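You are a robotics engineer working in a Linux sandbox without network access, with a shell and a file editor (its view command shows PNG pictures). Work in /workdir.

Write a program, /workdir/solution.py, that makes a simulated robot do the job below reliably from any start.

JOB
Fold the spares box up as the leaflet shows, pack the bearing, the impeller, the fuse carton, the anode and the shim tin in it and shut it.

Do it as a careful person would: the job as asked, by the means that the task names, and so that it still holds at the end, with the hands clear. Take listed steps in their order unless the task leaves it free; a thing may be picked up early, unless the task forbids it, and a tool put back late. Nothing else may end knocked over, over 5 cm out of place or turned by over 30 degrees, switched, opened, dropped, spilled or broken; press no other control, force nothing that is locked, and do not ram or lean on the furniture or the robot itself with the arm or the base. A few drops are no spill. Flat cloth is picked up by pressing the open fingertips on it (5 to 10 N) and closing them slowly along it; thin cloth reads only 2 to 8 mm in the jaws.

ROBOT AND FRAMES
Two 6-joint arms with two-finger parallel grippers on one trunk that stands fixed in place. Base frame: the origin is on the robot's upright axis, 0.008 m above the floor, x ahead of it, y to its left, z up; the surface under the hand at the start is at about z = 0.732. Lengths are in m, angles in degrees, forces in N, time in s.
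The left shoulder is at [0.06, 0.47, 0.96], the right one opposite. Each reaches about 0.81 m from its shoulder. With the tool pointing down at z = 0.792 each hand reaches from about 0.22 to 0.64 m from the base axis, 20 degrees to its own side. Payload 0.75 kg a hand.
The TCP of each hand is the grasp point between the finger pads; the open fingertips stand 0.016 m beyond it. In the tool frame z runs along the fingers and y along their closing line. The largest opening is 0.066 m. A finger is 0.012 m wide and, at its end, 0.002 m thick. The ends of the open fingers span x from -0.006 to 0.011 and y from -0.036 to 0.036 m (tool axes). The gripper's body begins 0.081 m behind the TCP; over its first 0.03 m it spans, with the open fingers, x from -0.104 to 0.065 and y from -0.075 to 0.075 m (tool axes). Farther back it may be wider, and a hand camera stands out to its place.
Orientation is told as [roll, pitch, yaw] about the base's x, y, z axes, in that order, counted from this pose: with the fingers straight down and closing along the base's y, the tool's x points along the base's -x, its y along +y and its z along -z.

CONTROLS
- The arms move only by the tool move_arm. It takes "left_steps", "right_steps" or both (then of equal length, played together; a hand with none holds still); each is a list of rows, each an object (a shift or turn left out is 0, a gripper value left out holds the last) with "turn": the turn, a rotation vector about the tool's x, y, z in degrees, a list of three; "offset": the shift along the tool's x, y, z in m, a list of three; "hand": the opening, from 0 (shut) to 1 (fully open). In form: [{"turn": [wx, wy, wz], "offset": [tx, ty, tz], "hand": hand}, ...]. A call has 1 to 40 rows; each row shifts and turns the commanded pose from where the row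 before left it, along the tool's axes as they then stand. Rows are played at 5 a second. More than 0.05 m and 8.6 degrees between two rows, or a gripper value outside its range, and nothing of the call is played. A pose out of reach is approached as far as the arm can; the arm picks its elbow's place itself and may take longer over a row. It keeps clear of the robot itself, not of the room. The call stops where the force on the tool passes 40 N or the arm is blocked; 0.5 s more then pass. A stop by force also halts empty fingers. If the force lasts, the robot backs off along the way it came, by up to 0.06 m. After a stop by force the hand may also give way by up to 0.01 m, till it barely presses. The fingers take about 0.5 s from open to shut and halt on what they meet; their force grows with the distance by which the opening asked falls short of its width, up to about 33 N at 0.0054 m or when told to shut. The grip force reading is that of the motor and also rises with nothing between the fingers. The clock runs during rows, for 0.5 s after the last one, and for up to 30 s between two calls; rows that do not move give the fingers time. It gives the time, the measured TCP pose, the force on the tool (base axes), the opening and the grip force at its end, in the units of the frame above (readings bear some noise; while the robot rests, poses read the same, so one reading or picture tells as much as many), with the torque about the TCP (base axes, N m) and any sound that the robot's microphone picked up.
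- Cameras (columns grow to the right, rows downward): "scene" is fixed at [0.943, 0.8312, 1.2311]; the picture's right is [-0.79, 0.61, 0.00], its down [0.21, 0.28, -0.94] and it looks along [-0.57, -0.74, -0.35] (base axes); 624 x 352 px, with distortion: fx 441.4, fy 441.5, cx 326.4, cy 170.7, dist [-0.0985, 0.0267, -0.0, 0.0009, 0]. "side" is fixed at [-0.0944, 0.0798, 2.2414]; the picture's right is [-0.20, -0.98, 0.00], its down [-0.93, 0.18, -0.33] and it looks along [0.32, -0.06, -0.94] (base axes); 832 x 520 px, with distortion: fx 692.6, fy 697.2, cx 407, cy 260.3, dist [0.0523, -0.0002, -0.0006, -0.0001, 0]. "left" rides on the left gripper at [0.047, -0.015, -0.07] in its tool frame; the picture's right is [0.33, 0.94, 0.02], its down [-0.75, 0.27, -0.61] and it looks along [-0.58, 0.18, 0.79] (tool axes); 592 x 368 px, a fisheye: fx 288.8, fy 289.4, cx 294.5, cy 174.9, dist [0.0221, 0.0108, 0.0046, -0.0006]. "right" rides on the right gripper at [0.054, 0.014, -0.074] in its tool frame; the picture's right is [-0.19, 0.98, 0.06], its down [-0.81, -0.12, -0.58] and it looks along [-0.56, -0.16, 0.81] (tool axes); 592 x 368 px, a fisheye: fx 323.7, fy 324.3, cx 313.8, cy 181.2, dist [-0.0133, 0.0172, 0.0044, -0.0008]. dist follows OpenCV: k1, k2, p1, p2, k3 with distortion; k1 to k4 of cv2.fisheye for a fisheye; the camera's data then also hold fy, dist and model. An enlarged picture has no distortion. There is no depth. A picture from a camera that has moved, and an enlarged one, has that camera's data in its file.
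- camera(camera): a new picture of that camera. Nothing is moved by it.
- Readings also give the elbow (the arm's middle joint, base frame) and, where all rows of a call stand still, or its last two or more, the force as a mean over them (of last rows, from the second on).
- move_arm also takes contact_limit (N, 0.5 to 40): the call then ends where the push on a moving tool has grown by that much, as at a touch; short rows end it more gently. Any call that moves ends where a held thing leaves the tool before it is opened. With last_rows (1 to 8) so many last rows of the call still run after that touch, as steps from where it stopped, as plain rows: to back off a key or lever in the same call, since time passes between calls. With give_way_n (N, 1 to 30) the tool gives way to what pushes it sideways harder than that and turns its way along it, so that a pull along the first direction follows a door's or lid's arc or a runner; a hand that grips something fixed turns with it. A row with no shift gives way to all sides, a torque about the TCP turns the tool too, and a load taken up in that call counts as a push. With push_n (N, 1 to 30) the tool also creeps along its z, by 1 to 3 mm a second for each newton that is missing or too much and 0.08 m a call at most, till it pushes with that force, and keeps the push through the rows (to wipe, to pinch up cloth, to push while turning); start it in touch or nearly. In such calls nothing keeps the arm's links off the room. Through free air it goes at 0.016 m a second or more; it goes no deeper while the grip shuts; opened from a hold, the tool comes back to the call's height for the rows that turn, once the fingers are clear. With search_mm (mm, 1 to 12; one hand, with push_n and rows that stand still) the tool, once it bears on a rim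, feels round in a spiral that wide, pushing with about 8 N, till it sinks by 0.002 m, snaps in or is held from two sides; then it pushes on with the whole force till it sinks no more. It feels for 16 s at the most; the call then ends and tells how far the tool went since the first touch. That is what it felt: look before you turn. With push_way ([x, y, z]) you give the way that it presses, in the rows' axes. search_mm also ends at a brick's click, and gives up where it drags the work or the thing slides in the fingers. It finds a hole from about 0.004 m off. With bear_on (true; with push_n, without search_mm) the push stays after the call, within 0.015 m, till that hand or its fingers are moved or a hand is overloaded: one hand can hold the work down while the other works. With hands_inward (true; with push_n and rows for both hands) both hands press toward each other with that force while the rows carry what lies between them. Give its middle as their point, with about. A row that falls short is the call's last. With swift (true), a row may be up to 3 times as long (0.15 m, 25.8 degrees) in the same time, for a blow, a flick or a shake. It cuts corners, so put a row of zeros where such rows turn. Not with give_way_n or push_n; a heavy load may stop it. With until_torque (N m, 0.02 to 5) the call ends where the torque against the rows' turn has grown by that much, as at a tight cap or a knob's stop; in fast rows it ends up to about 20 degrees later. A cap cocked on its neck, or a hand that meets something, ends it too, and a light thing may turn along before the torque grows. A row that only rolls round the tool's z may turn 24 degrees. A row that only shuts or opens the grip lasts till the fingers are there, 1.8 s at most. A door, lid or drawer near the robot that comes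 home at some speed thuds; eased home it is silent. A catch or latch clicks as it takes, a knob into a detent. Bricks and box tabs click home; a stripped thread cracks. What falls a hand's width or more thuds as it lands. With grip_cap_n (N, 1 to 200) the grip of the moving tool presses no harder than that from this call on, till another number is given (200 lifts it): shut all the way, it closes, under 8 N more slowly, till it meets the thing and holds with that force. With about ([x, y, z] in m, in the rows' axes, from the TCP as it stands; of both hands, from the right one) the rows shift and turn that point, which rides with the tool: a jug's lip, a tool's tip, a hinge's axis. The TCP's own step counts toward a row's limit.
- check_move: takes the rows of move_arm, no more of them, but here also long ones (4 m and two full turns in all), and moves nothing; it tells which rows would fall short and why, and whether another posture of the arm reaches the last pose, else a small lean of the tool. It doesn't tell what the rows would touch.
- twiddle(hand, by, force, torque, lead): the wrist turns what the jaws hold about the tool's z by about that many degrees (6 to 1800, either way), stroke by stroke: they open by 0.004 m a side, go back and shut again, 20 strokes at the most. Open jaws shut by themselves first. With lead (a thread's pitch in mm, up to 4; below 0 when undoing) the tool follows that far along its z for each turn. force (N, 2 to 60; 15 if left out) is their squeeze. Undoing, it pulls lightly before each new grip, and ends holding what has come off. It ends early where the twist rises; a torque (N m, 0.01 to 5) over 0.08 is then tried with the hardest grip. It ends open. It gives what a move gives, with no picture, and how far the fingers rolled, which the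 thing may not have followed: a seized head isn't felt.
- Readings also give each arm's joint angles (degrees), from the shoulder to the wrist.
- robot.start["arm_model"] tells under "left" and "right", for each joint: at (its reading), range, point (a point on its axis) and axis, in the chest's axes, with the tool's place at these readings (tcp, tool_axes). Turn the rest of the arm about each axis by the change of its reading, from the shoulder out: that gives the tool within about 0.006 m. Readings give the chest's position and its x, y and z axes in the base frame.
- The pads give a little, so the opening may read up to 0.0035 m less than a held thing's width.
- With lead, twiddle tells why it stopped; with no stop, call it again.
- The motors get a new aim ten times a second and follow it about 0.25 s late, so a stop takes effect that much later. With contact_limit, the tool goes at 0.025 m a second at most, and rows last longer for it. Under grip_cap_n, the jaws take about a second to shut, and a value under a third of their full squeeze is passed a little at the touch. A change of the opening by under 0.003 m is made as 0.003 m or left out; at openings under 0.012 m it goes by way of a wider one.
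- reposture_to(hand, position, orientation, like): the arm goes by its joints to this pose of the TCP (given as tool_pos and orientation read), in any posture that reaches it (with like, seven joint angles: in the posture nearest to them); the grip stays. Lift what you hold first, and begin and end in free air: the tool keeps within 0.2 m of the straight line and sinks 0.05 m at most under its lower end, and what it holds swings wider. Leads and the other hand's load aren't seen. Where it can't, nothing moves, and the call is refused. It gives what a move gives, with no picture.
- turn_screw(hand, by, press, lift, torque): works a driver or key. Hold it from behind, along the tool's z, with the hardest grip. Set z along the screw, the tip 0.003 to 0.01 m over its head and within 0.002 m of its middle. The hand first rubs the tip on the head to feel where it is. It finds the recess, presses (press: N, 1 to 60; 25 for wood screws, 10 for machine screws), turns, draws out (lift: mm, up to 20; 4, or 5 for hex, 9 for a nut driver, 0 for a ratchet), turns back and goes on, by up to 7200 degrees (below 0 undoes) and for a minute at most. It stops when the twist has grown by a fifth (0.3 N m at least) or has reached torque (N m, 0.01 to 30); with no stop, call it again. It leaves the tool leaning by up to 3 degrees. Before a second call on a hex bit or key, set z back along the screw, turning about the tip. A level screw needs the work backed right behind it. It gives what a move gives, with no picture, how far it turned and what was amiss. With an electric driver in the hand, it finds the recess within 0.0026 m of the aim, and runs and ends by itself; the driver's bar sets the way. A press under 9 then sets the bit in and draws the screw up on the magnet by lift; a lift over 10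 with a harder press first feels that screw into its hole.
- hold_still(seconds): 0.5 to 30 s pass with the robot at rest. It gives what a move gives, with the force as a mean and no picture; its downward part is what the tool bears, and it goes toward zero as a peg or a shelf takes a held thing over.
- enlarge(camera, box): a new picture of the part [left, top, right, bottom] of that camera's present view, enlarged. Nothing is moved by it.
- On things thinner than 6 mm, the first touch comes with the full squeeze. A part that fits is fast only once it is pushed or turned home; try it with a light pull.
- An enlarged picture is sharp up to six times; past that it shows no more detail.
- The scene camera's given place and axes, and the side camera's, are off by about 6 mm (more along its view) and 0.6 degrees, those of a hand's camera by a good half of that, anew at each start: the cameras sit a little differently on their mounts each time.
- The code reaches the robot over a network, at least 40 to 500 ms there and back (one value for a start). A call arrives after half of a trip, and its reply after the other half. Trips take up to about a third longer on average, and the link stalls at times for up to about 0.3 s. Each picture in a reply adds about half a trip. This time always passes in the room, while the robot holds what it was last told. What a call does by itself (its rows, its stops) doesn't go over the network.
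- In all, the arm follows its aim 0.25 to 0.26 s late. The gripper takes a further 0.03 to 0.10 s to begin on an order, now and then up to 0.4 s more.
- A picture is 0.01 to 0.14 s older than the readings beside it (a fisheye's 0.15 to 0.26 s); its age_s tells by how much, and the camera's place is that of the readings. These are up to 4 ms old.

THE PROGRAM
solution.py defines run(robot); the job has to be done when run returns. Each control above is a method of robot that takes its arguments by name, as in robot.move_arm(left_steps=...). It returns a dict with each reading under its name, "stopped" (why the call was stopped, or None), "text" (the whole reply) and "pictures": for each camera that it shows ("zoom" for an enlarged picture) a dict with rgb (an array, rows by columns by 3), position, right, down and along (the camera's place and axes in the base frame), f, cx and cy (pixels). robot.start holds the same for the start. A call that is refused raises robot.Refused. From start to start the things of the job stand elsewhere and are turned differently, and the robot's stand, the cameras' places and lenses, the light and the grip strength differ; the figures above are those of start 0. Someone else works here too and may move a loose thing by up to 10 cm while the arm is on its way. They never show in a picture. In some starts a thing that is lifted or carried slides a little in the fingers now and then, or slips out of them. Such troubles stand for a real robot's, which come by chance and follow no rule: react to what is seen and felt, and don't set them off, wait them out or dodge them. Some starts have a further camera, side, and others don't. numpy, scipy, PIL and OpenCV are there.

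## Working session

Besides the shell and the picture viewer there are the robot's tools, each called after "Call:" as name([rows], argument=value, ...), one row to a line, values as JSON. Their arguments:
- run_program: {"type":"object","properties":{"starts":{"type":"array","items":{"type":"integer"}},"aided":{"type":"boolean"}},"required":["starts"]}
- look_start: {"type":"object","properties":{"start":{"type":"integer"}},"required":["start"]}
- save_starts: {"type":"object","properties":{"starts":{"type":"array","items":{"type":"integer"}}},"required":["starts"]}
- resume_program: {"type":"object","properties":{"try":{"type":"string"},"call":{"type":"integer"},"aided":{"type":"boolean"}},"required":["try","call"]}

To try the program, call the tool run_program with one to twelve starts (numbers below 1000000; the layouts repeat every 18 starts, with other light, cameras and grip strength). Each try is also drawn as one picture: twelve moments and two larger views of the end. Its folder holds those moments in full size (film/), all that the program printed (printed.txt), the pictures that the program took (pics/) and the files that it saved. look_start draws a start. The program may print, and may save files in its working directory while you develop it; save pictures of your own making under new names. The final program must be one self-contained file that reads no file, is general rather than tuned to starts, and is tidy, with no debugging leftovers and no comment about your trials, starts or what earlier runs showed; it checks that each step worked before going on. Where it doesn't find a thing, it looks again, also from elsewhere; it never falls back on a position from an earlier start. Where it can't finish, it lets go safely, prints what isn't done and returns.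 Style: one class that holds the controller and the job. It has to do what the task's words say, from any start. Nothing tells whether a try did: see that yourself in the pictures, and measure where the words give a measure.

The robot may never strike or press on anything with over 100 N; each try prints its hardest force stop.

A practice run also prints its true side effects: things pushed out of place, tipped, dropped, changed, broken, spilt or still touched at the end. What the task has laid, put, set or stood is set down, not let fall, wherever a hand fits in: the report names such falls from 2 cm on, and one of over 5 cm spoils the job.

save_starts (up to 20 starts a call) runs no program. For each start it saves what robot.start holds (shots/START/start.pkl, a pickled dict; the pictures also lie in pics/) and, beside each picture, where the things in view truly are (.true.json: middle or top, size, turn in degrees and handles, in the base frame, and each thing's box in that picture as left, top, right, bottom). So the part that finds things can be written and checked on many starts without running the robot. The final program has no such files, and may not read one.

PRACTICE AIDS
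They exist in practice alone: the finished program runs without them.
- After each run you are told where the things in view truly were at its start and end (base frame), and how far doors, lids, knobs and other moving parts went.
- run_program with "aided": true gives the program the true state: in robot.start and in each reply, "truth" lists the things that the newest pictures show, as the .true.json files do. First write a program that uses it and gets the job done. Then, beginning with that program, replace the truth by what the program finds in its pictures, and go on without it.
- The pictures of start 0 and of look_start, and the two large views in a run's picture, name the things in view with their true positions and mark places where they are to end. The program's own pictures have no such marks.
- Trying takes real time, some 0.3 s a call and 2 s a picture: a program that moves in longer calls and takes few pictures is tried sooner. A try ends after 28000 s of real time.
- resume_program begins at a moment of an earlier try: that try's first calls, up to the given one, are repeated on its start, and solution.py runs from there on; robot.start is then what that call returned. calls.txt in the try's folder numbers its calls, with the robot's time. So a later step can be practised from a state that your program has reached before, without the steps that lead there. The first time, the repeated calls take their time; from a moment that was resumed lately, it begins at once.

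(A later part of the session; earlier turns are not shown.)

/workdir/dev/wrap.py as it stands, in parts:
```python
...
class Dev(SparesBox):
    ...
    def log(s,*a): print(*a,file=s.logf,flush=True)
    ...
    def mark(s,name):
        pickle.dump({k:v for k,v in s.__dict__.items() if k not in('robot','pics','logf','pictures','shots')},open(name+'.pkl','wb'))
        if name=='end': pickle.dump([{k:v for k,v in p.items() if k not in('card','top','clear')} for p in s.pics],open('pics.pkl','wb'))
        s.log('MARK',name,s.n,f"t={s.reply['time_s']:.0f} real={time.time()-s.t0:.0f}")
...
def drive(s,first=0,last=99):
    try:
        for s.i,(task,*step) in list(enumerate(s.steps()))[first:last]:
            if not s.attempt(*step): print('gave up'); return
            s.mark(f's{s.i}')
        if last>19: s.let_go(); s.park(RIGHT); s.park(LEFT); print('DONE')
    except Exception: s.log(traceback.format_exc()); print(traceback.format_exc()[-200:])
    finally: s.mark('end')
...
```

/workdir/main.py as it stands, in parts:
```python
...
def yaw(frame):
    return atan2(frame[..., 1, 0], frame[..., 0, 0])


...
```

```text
start 329: the program ran to its end; ended at 1716 s after 605 calls; force stops 0; side effects: none; picture: runs/103_start329/film.png
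truly, at the start (base frame, m): spares box middle [0.363, -0.234, 0.746], turned 7.0 degrees; bearing middle [0.649, -0.39, 0.755], turned 46.0 degrees; spares box inside top [0.363, -0.232, 0.748], turned 7.0 degrees; impeller middle [0.48, 0.186, 0.755], turned -111.0 degrees; fuse carton middle [0.401, 0.303, 0.755], turned 103.0 degrees; anode middle [0.519, -0.41, 0.754], turned -55.0 degrees; shim tin middle [0.447, -0.489, 0.755], turned 22.0 degrees; spares box lid flap middle [0.326, 0.068, 0.746], turned to 0.0 degrees (shut 90.0, open 0.0); spares box lid middle [0.338, -0.028, 0.746], turned to 0.0 degrees (shut 90.0, open 0.0); spares box right lid wing middle [0.447, -0.011, 0.746], turned to 0.0 degrees (shut 90.0, open 0.0); spares box left lid wing middle [0.227, -0.039, 0.746], turned to 0.0 degrees (shut 90.0, open 0.0); spares box back wall middle [0.35, -0.128, 0.746], turned to -0.0 degrees (shut 90.0, open 0.0); spares box right back ear middle [0.47, -0.114, 0.746], turned to 0.0 degrees (shut 90.0, open 0.0); spares box inner wall middle [0.383, -0.394, 0.746], turned to -0.0 degrees (shut 90.0, open 0.0); spares box wall top middle [0.38, -0.367, 0.746], turned to -0.0 degrees (shut 90.0, open 0.0); spares box front wall middle [0.376, -0.339, 0.746], turned to -0.0 degrees (shut 90.0, open 0.0)
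truly, at the end (base frame, m): spares box middle [0.352, -0.105, 0.746], turned -9.0 degrees; bearing middle [0.298, -0.131, 0.758], turned -148.0 degrees; spares box inside top [0.352, -0.104, 0.748], turned -9.0 degrees; impeller middle [0.312, -0.061, 0.758], turned -145.0 degrees; fuse carton middle [0.403, -0.089, 0.758], turned -70.0 degrees; anode middle [0.356, -0.106, 0.757], turned -159.0 degrees; shim tin middle [0.394, -0.155, 0.758], turned 111.0 degrees; spares box wall top middle [0.339, -0.183, 0.796], turned to 86.1 degrees (shut 90.0, open 0.0); spares box front wall middle [0.338, -0.186, 0.771], turned to 89.4 degrees (shut 90.0, open 0.0); spares box inner wall middle [0.34, -0.179, 0.772], turned to 93.0 degrees (shut 90.0, open 0.0); spares box lid flap middle [0.34, -0.175, 0.773], turned to 86.4 degrees (shut 90.0, open 0.0); spares box left front ear middle [0.272, -0.172, 0.771], turned to 89.6 degrees (shut 90.0, open 0.0); spares box right front ear middle [0.406, -0.193, 0.771], turned to 89.6 degrees (shut 90.0, open 0.0); spares box lid middle [0.353, -0.098, 0.794], turned to 93.3 degrees (shut 90.0, open 0.0); spares box left lid wing middle [0.262, -0.087, 0.775], turned to 92.3 degrees (shut 90.0, open 0.0); spares box right lid wing middle [0.442, -0.116, 0.775], turned to 93.2 degrees (shut 90.0, open 0.0)
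truly, parts that move: spares box lid flap turns from 90 (shut) to 0 (open) degrees: 0 at the start, -31.2 to 112.8 on the way, 86.4 at the end; spares box lid turns from 90 (shut) to 0 (open) degrees: 0 at the start, -2.3 to 93.3 on the way, 93.3 at the end; spares box right lid wing turns from 90 (shut) to 0 (open) degrees: 0 at the start, 0 to 172 on the way, 93.2 at the end; spares box left lid wing turns from 90 (shut) to 0 (open) degrees: 0 at the start, -0.1 to 172 on the way, 92.3 at the end; spares box back wall turns from 90 (shut) to 0 (open) degrees: -0 at the start, -0.1 to 90.9 on the way, 87.5 at the end; spares box right back ear turns from 90 (shut) to 0 (open) degrees: 0 at the start, -13.9 to 172 on the way, 89.5 at the end; spares box inner wall turns from 90 (shut) to 0 (open) degrees: -0 at the start, -1.2 to 110 on the way, 93 at the end; spares box wall top turns from 90 (shut) to 0 (open) degrees: -0 at the start, -0 to 97 on the way, 86.1 at the end
The box is packed and shut.

start 330: the program ran to its end; ended at 1804 s after 635 calls; force stops 0; side effects: none; picture: runs/103_start330/film.png
truly, at the start (base frame, m): spares box middle [0.365, -0.108, 0.735], turned 14.0 degrees; bearing middle [0.356, -0.343, 0.744], turned -179.0 degrees; spares box inside top [0.364, -0.106, 0.737], turned 14.0 degrees; impeller middle [0.464, 0.384, 0.744], turned -5.0 degrees; fuse carton middle [0.506, -0.291, 0.744], turned 50.0 degrees; anode middle [0.505, -0.368, 0.743], turned -78.0 degrees; shim tin middle [0.583, 0.241, 0.744], turned 171.0 degrees; spares box inner wall middle [0.403, -0.265, 0.735], turned to -0.0 degrees (shut 90.0, open 0.0); spares box wall top middle [0.397, -0.238, 0.735], turned to -0.0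 degrees (shut 90.0, open 0.0); spares box front wall middle [0.39, -0.211, 0.735], turned to -0.0 degrees (shut 90.0, open 0.0); spares box right front ear middle [0.508, -0.183, 0.735], turned to -0.0 degrees (shut 90.0, open 0.0); spares box left front ear middle [0.273, -0.241, 0.735], turned to -0.0 degrees (shut 90.0, open 0.0); spares box right side middle [0.482, -0.079, 0.735], turned to 0.0 degrees (shut 90.0, open 0.0); spares box lid middle [0.315, 0.093, 0.735], turned to 0.0 degrees (shut 90.0, open 0.0); spares box left lid wing middle [0.207, 0.07, 0.735], turned to 0.0 degrees (shut 90.0, open 0.0); spares box left side middle [0.247, -0.137, 0.735], turned to 0.0 degrees (shut 90.0, open 0.0)
truly, at the end (base frame, m): spares box middle [0.391, -0.075, 0.735], turned 5.0 degrees; bearing middle [0.342, -0.111, 0.747], turned -124.0 degrees; spares box inside top [0.39, -0.073, 0.737], turned 5.0 degrees; impeller middle [0.345, -0.046, 0.747], turned -70.0 degrees; fuse carton middle [0.44, -0.092, 0.747], turned 125.0 degrees; anode middle [0.437, -0.032, 0.746], turned 140.0 degrees; shim tin middle [0.387, -0.084, 0.756], turned -109.0 degrees; spares box wall top middle [0.397, -0.153, 0.784], turned to 89.9 degrees (shut 90.0, open 0.0); spares box left front ear middle [0.329, -0.158, 0.76], turned to 89.6 degrees (shut 90.0, open 0.0); spares box front wall middle [0.397, -0.156, 0.76], turned to 89.4 degrees (shut 90.0, open 0.0); spares box inner wall middle [0.396, -0.149, 0.76], turned to 89.2 degrees (shut 90.0, open 0.0); spares box lid flap middle [0.396, -0.145, 0.763], turned to 86.8 degrees (shut 90.0, open 0.0); spares box left side middle [0.294, -0.082, 0.76], turned to 89.3 degrees (shut 90.0, open 0.0); spares box left lid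 wing middle [0.299, -0.078, 0.765], turned to 92.6 degrees (shut 90.0, open 0.0); spares box lid middle [0.39, -0.068, 0.784], turned to 92.9 degrees (shut 90.0, open 0.0)
truly, parts that move: spares box inner wall turns from 90 (shut) to 0 (open) degrees: -0 at the start, -0 to 109.9 on the way, 89.2 at the end; spares box wall top turns from 90 (shut) to 0 (open) degrees: -0 at the start, -0 to 96.7 on the way, 89.9 at the end; spares box front wall turns from 90 (shut) to 0 (open) degrees: -0 at the start, -2.2 to 91.3 on the way, 89.4 at the end; spares box right front ear turns from 90 (shut) to 0 (open) degrees: -0 at the start, -5.1 to 172 on the way, 89.6 at the end; spares box left front ear turns from 90 (shut) to 0 (open) degrees: -0 at the start, -42.2 to 172 on the way, 89.6 at the end; spares box right side turns from 90 (shut) to 0 (open) degrees: 0 at the start, 0 to 137.1 on the way, 90.5 at the end; spares box lid turns from 90 (shut) to 0 (open) degrees: 0 at the start, -2.1 to 92.9 on the way, 92.9 at the end; spares box left lid wing turns from 90 (shut) to 0 (open) degrees: 0 at the start, 0 to 172 on the way, 92.6 at the end
The box is packed and shut.

start 331: the program ran to its end; ended at 1749 s after 631 calls; force stops 0; side effects: none; picture: runs/103_start331/film.png
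truly, at the start (base frame, m): spares box middle [0.342, -0.163, 0.739], turned 1.0 degrees; bearing middle [0.292, 0.259, 0.748], turned -64.0 degrees; spares box inside top [0.342, -0.161, 0.74], turned 1.0 degrees; impeller middle [0.545, 0.281, 0.748], turned -51.0 degrees; fuse carton middle [0.301, -0.493, 0.747], turned -4.0 degrees; anode middle [0.406, -0.549, 0.747], turned -177.0 degrees; shim tin middle [0.391, -0.405, 0.748], turned 110.0 degrees; spares box back wall middle [0.339, -0.057, 0.739], turned to -0.0 degrees (shut 90.0, open 0.0); spares box lid middle [0.337, 0.044, 0.739], turned to 0.0 degrees (shut 90.0, open 0.0); spares box right back ear middle [0.46, -0.054, 0.739], turned to 0.0 degrees (shut 90.0, open 0.0); spares box right lid wing middle [0.448, 0.05, 0.739], turned to 0.0 degrees (shut 90.0, open 0.0); spares box inner wall middle [0.346, -0.324, 0.739], turned to -0.0 degrees (shut 90.0, open 0.0); spares box wall top middle [0.346, -0.297, 0.739], turned to -0.0 degrees (shut 90.0, open 0.0); spares box left lid wing middle [0.226, 0.045, 0.739], turned to 0.0 degrees (shut 90.0, open 0.0); spares box left back ear middle [0.218, -0.06, 0.739], turned to 0.0 degrees (shut 90.0, open 0.0); spares box lid flap middle [0.334, 0.141, 0.739], turned to 0.0 degrees (shut 90.0, open 0.0)
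truly, at the end (base frame, m): spares box middle [0.371, -0.081, 0.739], turned 1.0 degrees; bearing middle [0.324, -0.049, 0.751], turned -153.0 degrees; spares box inside top [0.371, -0.079, 0.74], turned 1.0 degrees; impeller middle [0.421, -0.052, 0.751], turned -149.0 degrees; fuse carton middle [0.329, -0.113, 0.75], turned -30.0 degrees; anode middle [0.373, -0.085, 0.75], turned 151.0 degrees; shim tin middle [0.421, -0.117, 0.751], turned 117.0 degrees; spares box wall top middle [0.373, -0.159, 0.788], turned to 89.7 degrees (shut 90.0, open 0.0); spares box left front ear middle [0.305, -0.161, 0.764], turned to 89.6 degrees (shut 90.0, open 0.0); spares box front wall middle [0.373, -0.163, 0.764], turned to 89.4 degrees (shut 90.0, open 0.0); spares box inner wall middle [0.373, -0.156, 0.764], turned to 89.4 degrees (shut 90.0, open 0.0); spares box lid flap middle [0.373, -0.151, 0.765], turned to 86.3 degrees (shut 90.0, open 0.0); spares box right front ear middle [0.44, -0.158, 0.763], turned to 89.6 degrees (shut 90.0, open 0.0); spares box left side middle [0.274, -0.083, 0.764], turned to 89.4 degrees (shut 90.0, open 0.0); spares box lid middle [0.371, -0.074, 0.787], turned to 93.4 degrees (shut 90.0, open 0.0); spares box left lid wing middle [0.28, -0.079, 0.768], turned to 92.1 degrees (shut 90.0, open 0.0)
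truly, parts that move: spares box back wall turns from 90 (shut) to 0 (open) degrees: -0 at the start, -0.6 to 90.7 on the way, 87.5 at the end; spares box lid turns from 90 (shut) to 0 (open) degrees: 0 at the start, -3 to 93.4 on the way, 93.4 at the end; spares box right back ear turns from 90 (shut) to 0 (open) degrees: 0 at the start, -9.4 to 172 on the way, 89.5 at the end; spares box right lid wing turns from 90 (shut) to 0 (open) degrees: 0 at the start, 0 to 172 on the way, 91.8 at the end; spares box inner wall turns from 90 (shut) to 0 (open) degrees: -0 at the start, -0.4 to 110.8 on the way, 89.4 at the end; spares box wall top turns from 90 (shut) to 0 (open) degrees: -0 at the start, -0 to 97.3 on the way, 89.7 at the end; spares box left lid wing turns from 90 (shut) to 0 (open) degrees: 0 at the start, 0 to 172 on the way, 92.1 at the end; spares box left back ear turns from 90 (shut) to 0 (open) degrees: 0 at the start, -18.2 to 172 on the way, 89.5 at the end
The box is packed and shut.

start 332: the program ran to its end; ended at 899 s after 273 calls; force stops 0; side effects: none; picture: runs/103_start332/film.png
truly, at the start (base frame, m): spares box middle [0.254, -0.401, 0.751], turned -4.0 degrees; bearing middle [0.284, -0.702, 0.76], turned 117.0 degrees; spares box inside top [0.254, -0.399, 0.753], turned -4.0 degrees; impeller middle [0.387, -0.027, 0.76], turned 144.0 degrees; fuse carton middle [0.586, -0.186, 0.76], turned 133.0 degrees; anode middle [0.372, -0.739, 0.759], turned 162.0 degrees; shim tin middle [0.353, -0.86, 0.76], turned -105.0 degrees; spares box right side middle [0.375, -0.409, 0.751], turned to 0.0 degrees (shut 90.0, open 0.0); spares box back wall middle [0.261, -0.295, 0.751], turned to -0.0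 degrees (shut 90.0, open 0.0); spares box lid flap middle [0.275, -0.098, 0.751], turned to 0.0 degrees (shut 90.0, open 0.0); spares box right back ear middle [0.382, -0.304, 0.751], turned to 0.0 degrees (shut 90.0, open 0.0); spares box front wall middle [0.246, -0.507, 0.751], turned to -0.0 degrees (shut 90.0, open 0.0); spares box right front ear middle [0.367, -0.516, 0.751], turned to -0.0 degrees (shut 90.0, open 0.0); spares box wall top middle [0.244, -0.535, 0.751], turned to -0.0 degrees (shut 90.0, open 0.0); spares box left side middle [0.133, -0.392, 0.751], turned to 0.0 degrees (shut 90.0, open 0.0); leaflet middle [0.541, -0.5, 0.882], turned -101.0 degrees
truly, at the end (base frame, m): spares box middle [0.816, 0.24, 0.1], turned 144.0 degrees; bearing middle [0.284, -0.702, 0.76], turned 117.0 degrees; spares box inside top [0.815, 0.24, 0.102], turned 144.0 degrees; impeller middle [0.526, -0.794, 0.76], turned 78.0 degrees; fuse carton middle [0.586, -0.186, 0.76], turned 133.0 degrees; anode middle [0.372, -0.739, 0.759], turned 162.0 degrees; shim tin middle [0.353, -0.86, 0.76], turned -105.0 degrees; leaflet middle [0.595, -0.529, 0.882], turned -88.0 degrees
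truly, parts that move: spares box right side turns from 90 (shut) to 0 (open) degrees: 0 at the start, 0 to 0.1 on the way, 0.1 at the end; spares box back wall turns from 90 (shut) to 0 (open) degrees: -0 at the start, -0 to -0 on the way, -0 at the end; spares box lid flap turns from 90 (shut) to 0 (open) degrees: 0 at the start, 0 to 0 on the way, -0 at the end; spares box right back ear turns from 90 (shut) to 0 (open) degrees: 0 at the start, 0 to 0.1 on the way, 0.1 at the end; spares box front wall turns from 90 (shut) to 0 (open) degrees: -0 at the start, -0 to -0 on the way, 0 at the end; spares box right front ear turns from 90 (shut) to 0 (open) degrees: -0 at the start, -0 to -0 on the way, 0 at the end; spares box wall top turns from 90 (shut) to 0 (open) degrees: -0 at the start, -0 to -0 on the way, 0 at the end; spares box left side turns from 90 (shut) to 0 (open) degrees: 0 at the start, 0 to 0 on the way, 0 at the end
Trouble: the left hand does not reach
Trouble: the box's outline does not match
Trouble: the box's outline does not match
Trouble: the box's outline does not match
Trouble: the box's outline does not match
Trouble: the box's outline does not match
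Not done: fold up the far side; fold up the near side; fold in the far front ear; fold in the near front ear; raise the front wall; roll the front wall over and lock its tabs; fold in the far back ear; fold in the near back ear; raise the back wall; fold in the far wing; fold in the near wing; fold in the flap; pack the bearing; pack the impeller; pack the fuse carton; pack the anode; pack the shim tin; shut the lid

start 333: the program ran to its end; ended at 1780 s after 634 calls; force stops 0; side effects: none; picture: runs/103_start333/film.png
truly, at the start (base frame, m): spares box middle [0.381, -0.103, 0.751], turned 21.0 degrees; bearing middle [0.384, -0.399, 0.76], turned 77.0 degrees; spares box inside top [0.38, -0.101, 0.753], turned 21.0 degrees; impeller middle [0.495, -0.364, 0.76], turned 123.0 degrees; fuse carton middle [0.675, -0.428, 0.76], turned -122.0 degrees; anode middle [0.54, 0.221, 0.759], turned 127.0 degrees; shim tin middle [0.339, 0.292, 0.76], turned -120.0 degrees; spares box inner wall middle [0.438, -0.254, 0.751], turned to -0.0 degrees (shut 90.0, open 0.0); spares box wall top middle [0.428, -0.228, 0.751], turned to -0.0 degrees (shut 90.0, open 0.0); spares box front wall middle [0.418, -0.202, 0.751], turned to -0.0 degrees (shut 90.0, open 0.0); spares box left front ear middle [0.305, -0.246, 0.751], turned to -0.0 degrees (shut 90.0, open 0.0); spares box right front ear middle [0.532, -0.161, 0.751], turned to -0.0 degrees (shut 90.0, open 0.0); spares box lid middle [0.308, 0.091, 0.751], turned to 0.0 degrees (shut 90.0, open 0.0); spares box back wall middle [0.343, -0.003, 0.751], turned to -0.0 degrees (shut 90.0, open 0.0); spares box left lid wing middle [0.203, 0.055, 0.751], turned to 0.0 degrees (shut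 90.0, open 0.0); leaflet middle [0.642, -0.085, 0.882], turned -76.0 degrees
truly, at the end (base frame, m): spares box middle [0.363, -0.118, 0.751], turned 1.0 degrees; bearing middle [0.314, -0.15, 0.763], turned 147.0 degrees; spares box inside top [0.363, -0.116, 0.753], turned 1.0 degrees; impeller middle [0.312, -0.084, 0.763], turned 46.0 degrees; fuse carton middle [0.409, -0.139, 0.763], turned -104.0 degrees; anode middle [0.417, -0.084, 0.762], turned 104.0 degrees; shim tin middle [0.362, -0.118, 0.763], turned 120.0 degrees; spares box wall top middle [0.365, -0.197, 0.8], turned to 88.9 degrees (shut 90.0, open 0.0); spares box left front ear middle [0.297, -0.197, 0.776], turned to 89.6 degrees (shut 90.0, open 0.0); spares box front wall middle [0.365, -0.2, 0.776], turned to 89.4 degrees (shut 90.0, open 0.0); spares box lid flap middle [0.364, -0.188, 0.782], turned to 87.6 degrees (shut 90.0, open 0.0); spares box inner wall middle [0.364, -0.193, 0.776], turned to 90.3 degrees (shut 90.0, open 0.0); spares box right front ear middle [0.432, -0.195, 0.775], turned to 89.6 degrees (shut 90.0, open 0.0); spares box lid middle [0.363, -0.111, 0.801], turned to 92.0 degrees (shut 90.0, open 0.0); spares box left lid wing middle [0.273, -0.116, 0.782], turned to 93.8 degrees (shut 90.0, open 0.0); spares box left side middle [0.267, -0.12, 0.776], turned to 90.1 degrees (shut 90.0, open 0.0)
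truly, parts that move: spares box inner wall turns from 90 (shut) to 0 (open) degrees: -0 at the start, -1.4 to 110.3 on the way, 90.3 at the end; spares box wall top turns from 90 (shut) to 0 (open) degrees: -0 at the start, -0 to 97.9 on the way, 88.9 at the end; spares box front wall turns from 90 (shut) to 0 (open) degrees: -0 at the start, -0.3 to 91.3 on the way, 89.4 at the end; spares box left front ear turns from 90 (shut) to 0 (open) degrees: -0 at the start, -47.9 to 172 on the way, 89.6 at the end; spares box right front ear turns from 90 (shut) to 0 (open) degrees: -0 at the start, -6.8 to 172 on the way, 89.6 at the end; spares box lid turns from 90 (shut) to 0 (open) degrees: 0 at the start, -1.6 to 92 on the way, 92 at the end; spares box back wall turns from 90 (shut) to 0 (open) degrees: -0 at the start, -0.5 to 90.7 on the way, 87.4 at the end; spares box left lid wing turns from 90 (shut) to 0 (open) degrees: 0 at the start, -0.1 to 172 on the way, 93.8 at the end
The box is packed and shut.

start 334: the program ran to its end; ended at 1953 s after 618 calls; force stops 0; side effects: none; picture: runs/103_start334/film.png
truly, at the start (base frame, m): spares box middle [0.302, -0.155, 0.733], turned 4.0 degrees; bearing middle [0.495, -0.4, 0.742], turned 20.0 degrees; spares box inside top [0.302, -0.153, 0.735], turned 4.0 degrees; impeller middle [0.422, 0.303, 0.742], turned -161.0 degrees; fuse carton middle [0.36, -0.386, 0.742], turned -127.0 degrees; anode middle [0.257, -0.447, 0.741], turned -30.0 degrees; shim tin middle [0.408, 0.204, 0.742], turned 11.0 degrees; spares box back wall middle [0.294, -0.049, 0.733], turned to -0.0 degrees (shut 90.0, open 0.0); spares box lid middle [0.286, 0.052, 0.733], turned to 0.0 degrees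 (shut 90.0, open 0.0); spares box left back ear middle [0.173, -0.058, 0.733], turned to 0.0 degrees (shut 90.0, open 0.0); spares box right back ear middle [0.414, -0.04, 0.733], turned to 0.0 degrees (shut 90.0, open 0.0); spares box left lid wing middle [0.175, 0.047, 0.733], turned to 0.0 degrees (shut 90.0, open 0.0); spares box right lid wing middle [0.396, 0.064, 0.733], turned to 0.0 degrees (shut 90.0, open 0.0); spares box lid flap middle [0.279, 0.148, 0.733], turned to 0.0 degrees (shut 90.0, open 0.0); spares box left side middle [0.181, -0.164, 0.733], turned to 0.0 degrees (shut 90.0, open 0.0); spares box right side middle [0.423, -0.145, 0.733], turned to 0.0 degrees (shut 90.0, open 0.0)
truly, at the end (base frame, m): spares box middle [0.353, -0.11, 0.733], turned 0.0 degrees; bearing middle [0.302, -0.145, 0.745], turned 95.0 degrees; spares box inside top [0.353, -0.108, 0.735], turned 0.0 degrees; impeller middle [0.308, -0.078, 0.745], turned 105.0 degrees; fuse carton middle [0.399, -0.138, 0.745], turned -151.0 degrees; anode middle [0.35, -0.112, 0.744], turned 44.0 degrees; shim tin middle [0.403, -0.08, 0.745], turned 104.0 degrees; spares box wall top middle [0.352, -0.189, 0.782], turned to 89.9 degrees (shut 90.0, open 0.0); spares box left front ear middle [0.285, -0.188, 0.758], turned to 89.6 degrees (shut 90.0, open 0.0); spares box front wall middle [0.352, -0.192, 0.758], turned to 89.4 degrees (shut 90.0, open 0.0); spares box inner wall middle [0.352, -0.185, 0.758], turned to 89.2 degrees (shut 90.0, open 0.0); spares box lid flap middle [0.352, -0.18, 0.761], turned to 86.7 degrees (shut 90.0, open 0.0); spares box right front ear middle [0.419, -0.189, 0.757], turned to 89.6 degrees (shut 90.0, open 0.0); spares box lid middle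 [0.353, -0.103, 0.782], turned to 93.0 degrees (shut 90.0, open 0.0); spares box left lid wing middle [0.262, -0.105, 0.763], turned to 93.8 degrees (shut 90.0, open 0.0); spares box left side middle [0.256, -0.109, 0.758], turned to 89.3 degrees (shut 90.0, open 0.0)
truly, parts that move: spares box back wall turns from 90 (shut) to 0 (open) degrees: -0 at the start, -1.1 to 90.7 on the way, 87.5 at the end; spares box lid turns from 90 (shut) to 0 (open) degrees: 0 at the start, -2.1 to 93 on the way, 93 at the end; spares box left back ear turns from 90 (shut) to 0 (open) degrees: 0 at the start, -29.5 to 172 on the way, 89.4 at the end; spares box right back ear turns from 90 (shut) to 0 (open) degrees: 0 at the start, -20.6 to 172 on the way, 89.5 at the end; spares box left lid wing turns from 90 (shut) to 0 (open) degrees: 0 at the start, 0 to 172 on the way, 93.8 at the end; spares box right lid wing turns from 90 (shut) to 0 (open) degrees: 0 at the start, 0 to 172 on the way, 94.4 at the end; spares box lid flap turns from 90 (shut) to 0 (open) degrees: 0 at the start, -41.4 to 106.6 on the way, 86.7 at the end; spares box left side turns from 90 (shut) to 0 (open) degrees: 0 at the start, 0 to 147.4 on the way, 89.3 at the end
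The box is packed and shut.
```

View /workdir/runs/103_start332/film.png

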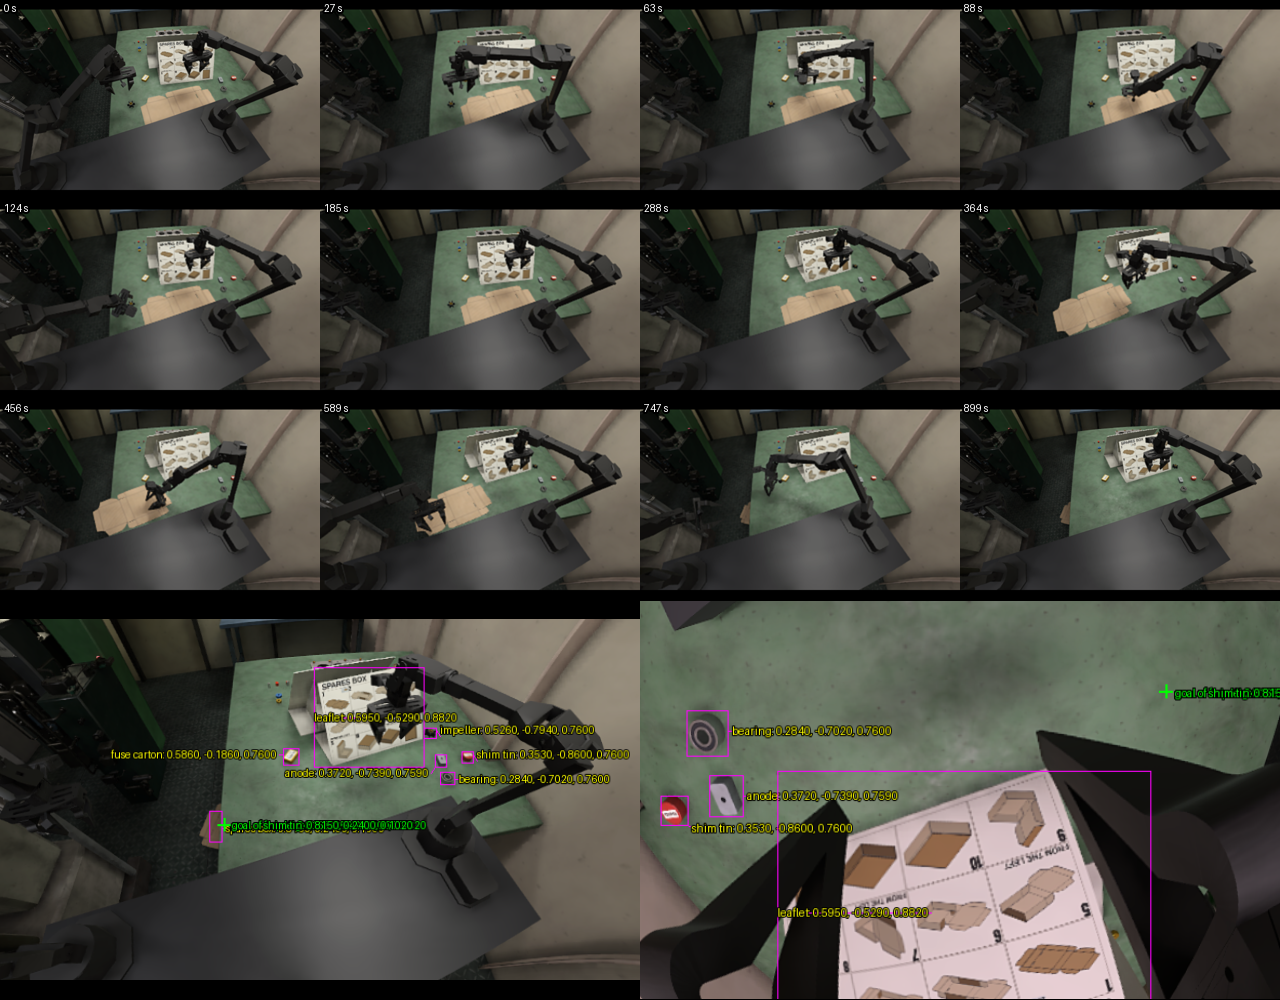

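```bash
cd /workdir; sed -n 1,175p src/e_job.py; awk '{printf "%s:%s%s ", $1,int($2),substr($4,1,1)}' runs/103_start332/calls.txt | cut -c1-1900
```

```text
    # ------------------------------------------------------------ placing the box

    def gaps(self, boxes, points=None):
        """Distance of points, or else of the loose spares' middles, from the footprint of the box at these places."""
        if points is None:
            points = np.reshape([place[:3, 3] for place in self.spares.values()], (-1, 3))
        outline = np.vstack(prisms(np.eye(4), self.angles))[:, :2]
        return beyond(apply(inv(boxes), points)[..., :2], outline.min(0) + 15, outline.max(0) - 15) - 15

    def passing_gaps(self, boxes, points=None):
        """The least such distance while the box is on its way to these places."""
        move = inv(self.box) @ boxes
        stages = [self.box @ at(share * move[..., 0, 3], share * move[..., 1, 3]) @ rz(share * yaw(move))
                  for share in (.25, .5, .75, 1)]
        return self.gaps(self.off_leaflet(np.array(stages)), points).min(0)

    def overlaps(self, boxes):
        """How deeply the box would run into each spare on its way to these places."""
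        return np.maximum(np.minimum(self.gaps(self.box), 20) - self.passing_gaps(boxes), 0)

    def off_leaflet(self, boxes):
        """These places of the box, drawn back by as much as it would touch the leaflet."""
        x, y, z = np.moveaxis(apply(inv(self.leaflet) @ boxes, stretches(np.eye(4), self.angles)[::5, 0]), -1, 0)
        into = (x + 7 - z * sin(LEAFLET_LEAN) / cos(LEAFLET_LEAN)) * (np.abs(y) < LEAFLET_SIZE[0] / 2 + 12)
        return self.leaflet @ at(-into.max(-1).clip(0)) @ inv(self.leaflet) @ boxes

    def route(self, move):
        """Stages of a move of the box that pass the leaflet."""
        stages = np.array([from_vector(share * to_vector(move)) for share in np.linspace(.1, 1, 10)])
        return inv(self.box) @ self.off_leaflet(self.box @ stages)

    def stroke_costs(self, boxes, stage):
        """How badly the strokes of a stage lack room with the box at each place."""
        merits = np.array([np.max([self.merits(hand, paths[:, ::1 + paths.shape[1] // 19], boxes, opening).max(-1)
                                   for hand, paths in choices.items()], 0) for opening, choices in STAGES[stage]])
        return (np.maximum(10 - merits, 0) ** 2 + 6 * np.maximum(-merits, 0) ** 2).sum(0)

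    def place_costs(self, boxes, stage, gap):
        """How badly the strokes and the box itself lack room with the box at each place."""
        points = apply(boxes, stretches(np.eye(4), self.angles)[::7, 0])
        margin = np.minimum(beyond(points, PLATE[0] + (0, 0, 765), PLATE[1]), points[..., 0] - 105)
        corners = apply(inv(self.leaflet) @ boxes, PIECES[0][1])
        return (self.stroke_costs(boxes, stage) + .2 * norm(to_vector(inv(self.box) @ boxes))
                + 3 * np.maximum(8 - margin.min(-1), 0) ** 2
                + (.2 * np.maximum(gap - self.gaps(boxes), 0) ** 2 + 2 * self.overlaps(boxes) ** 2).sum(-1)
                + np.maximum(self.table[0, 0] + 15 - corners[..., 0].min(-1), 0) ** 2)

    def best_place(self, stage, gap):
        """The best place for the box at this stage, with an eye on the next ones, and its cost; None if it may stay."""
        boxes, totals = self.box[None], np.array([np.inf])
        here = self.place_costs(self.box, stage, gap)
        for spread in (1.2, .8, .6, .4, .25, .15, .1) if here > 110 else ():
            x, y, angle = self.random.normal(0, spread * np.array([[35], [70], [14 * (self.angles["far side"] > 50)]]), (3, 80))
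            more = self.off_leaflet(at(x, y) @ self.random.choice(boxes[totals.argsort()[:5]], 80) @ rz(angle))
            ahead = sum(25 * np.log1p(self.stroke_costs(more, later) / 100)
                        for later in list(STAGES)[list(STAGES).index(stage) + 1:][:3])
            boxes, totals = np.r_[boxes, more], np.r_[totals, self.place_costs(more, stage, gap) + ahead]
        there = self.place_costs(boxes[totals.argmin()], stage, gap)
        return (boxes[totals.argmin()], there) if there < .8 * here - 80 else (None, here)

    def set_aside(self, name, box):
        """Move a spare to where the box does not meet it on its way to that place."""
        spots = self.leaflet @ at(*np.mgrid[-320:220:20, -460:560:20].reshape(2, -1), -1.5)
        places = spots[:, :3, 3]
        others = [norm(places - place[:3, 3]) - 15 for other, place in self.spares.items() if other != name]
        room = np.min([self.gaps(self.box, places), self.passing_gaps(box, places), self.scene_distance(places), *others], 0)
        reach = norm((places - SHOULDER[LEFT if self.spares[name][1, 3] > 0 else RIGHT])[:, :2])
        merits = (np.interp(room, [-200, 60, 150], [-200, 60, 90])
                  - np.interp(reach, [200, 290, 470, 620, 680], [99, 0, 0, 25, 99])
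                  - 999 * (~self.on_top(places, 55) | (places[:, 0] < 250)))
        self.transfer(name, inv(self.box) @ spots[np.argsort(-merits)[:3]])

    def make_room(self, stage, gap=35):
        """Shift the box to where the strokes of a stage can be made, `gap` from the spares, or move those out of its way."""
        moved = []
        for _ in range(4):
            box, cost = self.best_place(stage, gap)
            if cost > 500 and stage != "lid" and not moved:
                spares, self.spares = self.spares, {}
                goal, goal_cost = self.best_place(stage, gap)
                self.spares, goal = spares, self.box if goal is None else goal
                if goal_cost < cost - 350:
                    self.let_go()
                    moved = list(compress(spares, (self.gaps(goal) < 55) | (self.overlaps(goal) > 0)))
                    for name in moved:
                        self.set_aside(name, goal)
                    continue
            if box is None:
                return
            (self.carry if self.angles["far side"] > 50 else self.drag)(inv(self.box) @ box)

    def begin(self, panel, *others):
        """Make room for folding a panel; from then on it may move, and these others with it."""
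        self.make_room(panel)
        self.loose = [panel, *others]

    def fetch_blank(self):
        """Find the blank; one that lies far to a side is drawn within easy reach of both arms and surveyed again."""
        self.survey()
        if abs(self.box[1, 3] + 60) > 260:
            self.make_room("far side")
            self.survey()

    def drag(self, move):
        """Slide the flat blank under two fingertips, set ahead of its middle so that it does not turn."""
        self.let_go()
        way = unit(move[:3, 3])
        paths = at(*45 * way) @ holding((0,), (55,), (0, -15, 15, -30, 30), (-90, 90))
        hand, path = self.choose_hand(np.concatenate([paths, at(*9 * way) @ move @ paths[:, -1:]], 1))
        self.hold(hand, path[None, :-1], 10)
        self.go(hand, at(*9 * way) @ self.route(move) @ self.aimed(hand), step=6)
        self.box = self.box @ move
        self.rise(hand, 75)
        self.look(hand)

    def carry(self, move):
        """Lift the box a little by its front wall, or by a side before that is made, and take it as far as one grip allows."""
        self.let_go()
        if self.angles["inner wall"] > 80:
            hands, grips, lift = [RIGHT], wall_grip(), at(z=12)
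        else:
            raised = [g for g in SIDES if self.angles[SIDES[g] + " side"] > 50]
            hands, grips, lift = HANDS, side_grip((20, -20, 35, -35), (45, 0), raised), at(z=7)
        for move in self.route(move)[[9, 6, 4]]:
            paths = np.concatenate([grips, move @ grips[:, -1:]], 1)
            if max(self.merits(hand, paths, self.box, 30).max() for hand in hands) > -3:
                break
        if self.angles["inner wall"] > 80:
            hand, on = RIGHT, self.take_wall(move)
        else:
            hand, (above, near, on, _) = self.choose_hand(paths)
            self.travel(hand, above)
            self.go(hand, [near, on])
            self.take_sheet(hand)
        self.park(OTHER[hand])
        self.go(hand, [lift @ on, *(lift @ self.route(move) @ on), move @ on], step=8)
        self.box = self.box @ move
        self.grip(hand, 50)
        self.rise(hand, 75)
        self.look(hand)

    def hold(self, hand, paths, force=22):
        """Pin the box down with both open fingertips, unless that hand is doing so."""
        if self.trim[hand] and hand not in self.adrift:
            return
        self.rise(hand, 75)
        path = self.choose(hand, paths)
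        self.travel(hand, path[0])
        self.go(hand, path[1:], step=20)
        landed = self.reached(hand)
        self.press(hand, force)
        self.box = self.box @ at(*.8 * (self.reached(hand) - landed)[:2, 3])

    def take_wall(self, move=np.eye(4)):
        """The right hand grips the finished front wall so that it can make that move with it."""
        above, on, _ = self.choose(RIGHT, np.concatenate([wall_grip(), move @ wall_grip()[:, 1:]], 1), 30)
        self.travel(RIGHT, above, 30)
        self.go(RIGHT, on, step=15)
        require(5 < self.grip(RIGHT, 0) < 14, "the front wall is not in the jaws")
        return on

    def take_sheet(self, hand=LEFT):
        require(.8 < self.grip(hand, 0) < 6, "the card is not in the jaws")

    def feel_height(self, hand, path, expected):
        """Come down by the first three poses till the fingertips touch; gives the others, shifted by what was felt."""
        self.go(hand, path[1:3], step=15)
        self.press(hand, 7)
        self.set_press(hand, 0)
        return at(z=np.clip(self.reached(hand)[2, 3] - expected, -5, 5)) @ path[3:]

    # ------------------------------------------------------------ folding

    def load_offset(self, hand, panel, force):
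        """How far toward a panel's edge, from the middle between the fingertips, the hand bears on what is under it."""
1:2r 2:3r 3:6m 4:6c 5:9m 6:9c 7:12m 8:12c 9:17m 10:17c 11:20m 12:20c 13:23m 14:23c 15:26m 16:26c 17:31m 18:31c 19:41m 20:42m 21:42c 22:48m 23:48c 24:52m 25:52c 26:57m 27:57c 28:63m 29:63c 30:68m 31:68c 32:75m 33:81m 34:81c 35:88m 36:88c 37:92m 38:92c 39:98m 40:106m 41:106c 42:114m 43:116m 44:116c 45:120m 46:120c 47:124m 48:124c 49:125r 50:128m 51:128c 52:133m 53:133c 54:138m 55:138c 56:141m 57:141c 58:144m 59:144c 60:153m 61:154m 62:184r 63:186m 64:186c 65:192m 66:192c 67:199m 68:199c 69:207m 70:207c 71:210m 72:210c 73:219m 74:220m 75:220c 76:242m 77:246m 78:246c 79:248m 80:248c 81:250m 82:251m 83:253m 84:254m 85:262m 86:269m 87:271m 88:272m 89:274m 90:288m 91:293m 92:295m 93:295m 94:296m 95:304m 96:311m 97:312m 98:314m 99:315r 100:318m 101:318c 102:322m 103:323c 104:326m 105:327c 106:328r 107:329r 108:333m 109:333c 110:334r 111:335r 112:338m 113:338c 114:342m 115:342c 116:345m 117:345c 118:349m 119:349c 120:352m 121:353c 122:356m 123:357c 124:359m 125:359c 126:364m 127:364c 128:374m 129:374c 130:379m 131:379c 132:385m 133:385c 134:389m 135:389c 136:397m 137:398m 138:398c 139:399r 140:406m 141:406c 142:410m 143:410c 144:414m 145:414c 146:421m 147:421c 148:429m 149:430m 150:438m 151:438c 152:442m 153:442c 154:443r 155:447m 156:448c 157:455m 158:460m 159:460c 160:467m 161:467c 162:475m 163:476m 164:476c 165:483m 166:483c 167:486m 168:486c 169:492m 170:492c 171:498m 172:529m 173:529c 174:534m 175:534c 176:540m 177:540c 178:547m 179:547c 180:553m 181:553c 182:557r 183:562m 184:568m 185:568c 186:576m 187:578m 188:579c 189:583m 190:588m 191:588c 192:596m 193:602m 194:602c 195:610m 196:611r 197:617m 198:617c 199:625m 200:628m 201:628c 202:634m 203:634c 204:640m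 205:640c 206:645m 207:645c 208:660m 209:661m 210:662m 211:663m 212:671m 213:672m 214:674m 215:676m 216:676c 217:685m 218:689m 219:689c 220:693m 221:693c 222:706m 223:708m 224:708c 225:713m 226:713c 227:730m 228:732m 2
```

```bash
cd /workdir && dev/pc 103_start332 78 101 205 207 216 219; cat dev/full.py; cat > solution.py <<'E'
import sys; sys.path.insert(0,'/workdir/dev')
from wrap import *
class D(Dev):
    def find_furniture(s,P):
        try: super().find_furniture(P)
        finally: s.log('FURN',None if s.leaflet is None else (s.leaflet[:2,3],round(yaw(s.leaflet))),None if s.table is None else s.table.ravel(),s.tt.get('leaflet',{}).get('centre'),s.tt.get('leaflet',{}).get('yaw'))
    def drag(s,m):
        s.log('DRAG',s.box[:2,3],yaw(s.box),(s.box@m)[:2,3]); s.mark(f'd{s.n}'); super().drag(m)
    def eat(s,r):
        o=s.tt.get('leaflet'); super().eat(r); n=s.tt.get('leaflet')
        if o and n['centre']!=o['centre']: s.log('LEAFLET',n['centre'],n['yaw'])
def run(robot): drive(D(robot),0,3)
E
```

```text
103 103
['101_right.png', '127_right.png', '243_right.png', '245_right.png', '255_left.png', '258_left.png']
import sys; sys.path.insert(0,'/workdir/dev')
from wrap import *
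def run(robot): drive(Dev(robot))
```

View /tmp/m.png

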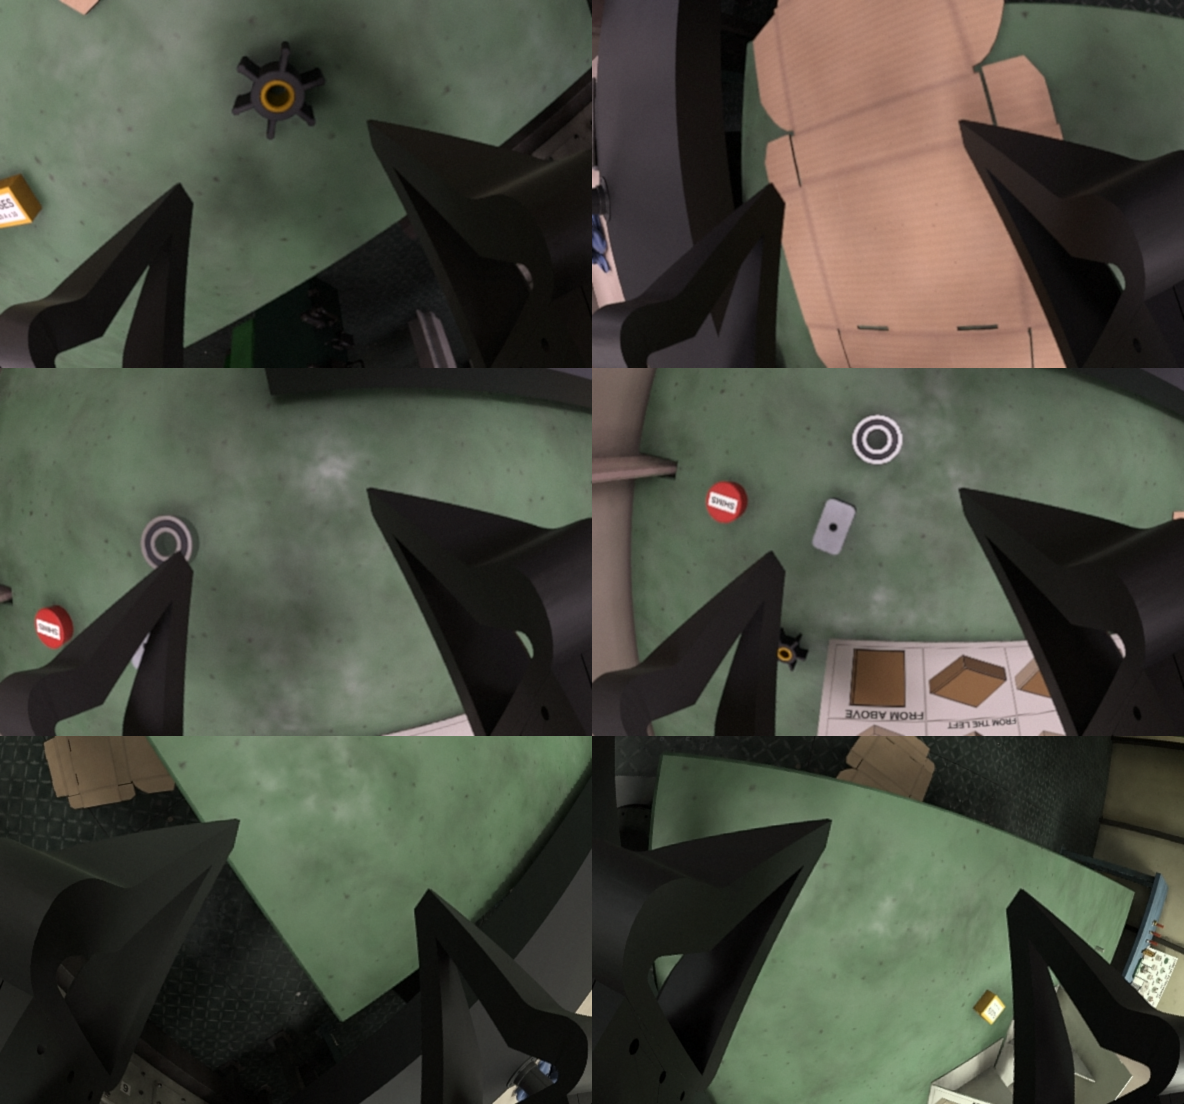

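Call:
run_program(starts=[332], aided=true)

```text
start 332: the program ran to its end; ended at 884 s after 301 calls; force stops 0; side effects: cb leaflet was pushed out of place; picture: runs/104_start332/film.png
truly, at the start (base frame, m): spares box middle [0.254, -0.401, 0.751], turned -4.0 degrees; bearing middle [0.284, -0.702, 0.76], turned 117.0 degrees; spares box inside top [0.254, -0.399, 0.753], turned -4.0 degrees; impeller middle [0.387, -0.027, 0.76], turned 144.0 degrees; fuse carton middle [0.586, -0.186, 0.76], turned 133.0 degrees; anode middle [0.372, -0.739, 0.759], turned 162.0 degrees; shim tin middle [0.353, -0.86, 0.76], turned -105.0 degrees; spares box right side middle [0.375, -0.409, 0.751], turned to 0.0 degrees (shut 90.0, open 0.0); spares box back wall middle [0.261, -0.295, 0.751], turned to -0.0 degrees (shut 90.0, open 0.0); spares box lid flap middle [0.275, -0.098, 0.751], turned to 0.0 degrees (shut 90.0, open 0.0); spares box right back ear middle [0.382, -0.304, 0.751], turned to 0.0 degrees (shut 90.0, open 0.0); spares box front wall middle [0.246, -0.507, 0.751], turned to -0.0 degrees (shut 90.0, open 0.0); spares box right front ear middle [0.367, -0.516, 0.751], turned to -0.0 degrees (shut 90.0, open 0.0); spares box wall top middle [0.244, -0.535, 0.751], turned to -0.0 degrees (shut 90.0, open 0.0); spares box left side middle [0.133, -0.392, 0.751], turned to 0.0 degrees (shut 90.0, open 0.0); leaflet middle [0.541, -0.5, 0.882], turned -101.0 degrees
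truly, at the end (base frame, m): spares box middle [0.394, -0.097, 0.751], turned 15.0 degrees; bearing middle [0.284, -0.702, 0.76], turned 117.0 degrees; spares box inside top [0.394, -0.096, 0.753], turned 15.0 degrees; impeller middle [0.523, -0.791, 0.76], turned 78.0 degrees; fuse carton middle [0.589, -0.186, 0.76], turned 132.0 degrees; anode middle [0.372, -0.739, 0.759], turned 162.0 degrees; shim tin middle [0.353, -0.86, 0.76], turned -105.0 degrees; spares box back wall middle [0.367, 0.005, 0.751], turned to -0.0 degrees (shut 90.0, open 0.0); spares box right back ear middle [0.467, 0.032, 0.775], turned to -1.3 degrees (shut 90.0, open 0.0); spares box right side middle [0.494, -0.07, 0.775], turned to 73.6 degrees (shut 90.0, open 0.0); spares box left front ear middle [0.314, -0.228, 0.774], turned to -21.5 degrees (shut 90.0, open 0.0); spares box left side middle [0.297, -0.123, 0.776], turned to 80.6 degrees (shut 90.0, open 0.0); spares box left back ear middle [0.261, -0.025, 0.774], turned to -21.5 degrees (shut 90.0, open 0.0); spares box front wall middle [0.422, -0.2, 0.751], turned to 0.0 degrees (shut 90.0, open 0.0); spares box wall top middle [0.429, -0.227, 0.751], turned to -0.0 degrees (shut 90.0, open 0.0); spares box lid middle [0.341, 0.103, 0.751], turned to 0.0 degrees (shut 90.0, open 0.0)
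truly, parts that move: spares box right side turns from 90 (shut) to 0 (open) degrees: 0 at the start, 0 to 135.3 on the way, 73.6 at the end; spares box back wall turns from 90 (shut) to 0 (open) degrees: -0 at the start, -0 to 0.1 on the way, -0 at the end; spares box lid flap turns from 90 (shut) to 0 (open) degrees: 0 at the start, 0 to 0 on the way, -0 at the end; spares box right back ear turns from 90 (shut) to 0 (open) degrees: 0 at the start, -1.8 to 0 on the way, -1.3 at the end; spares box front wall turns from 90 (shut) to 0 (open) degrees: -0 at the start, -0 to 0.1 on the way, 0 at the end; spares box right front ear turns from 90 (shut) to 0 (open) degrees: -0 at the start, -1.8 to -0 on the way, -1.2 at the end; spares box wall top turns from 90 (shut) to 0 (open) degrees: -0 at the start, -0 to -0 on the way, -0 at the end; spares box left side turns from 90 (shut) to 0 (open) degrees: 0 at the start, 0 to 151.6 on the way, 80.6 at the end
```

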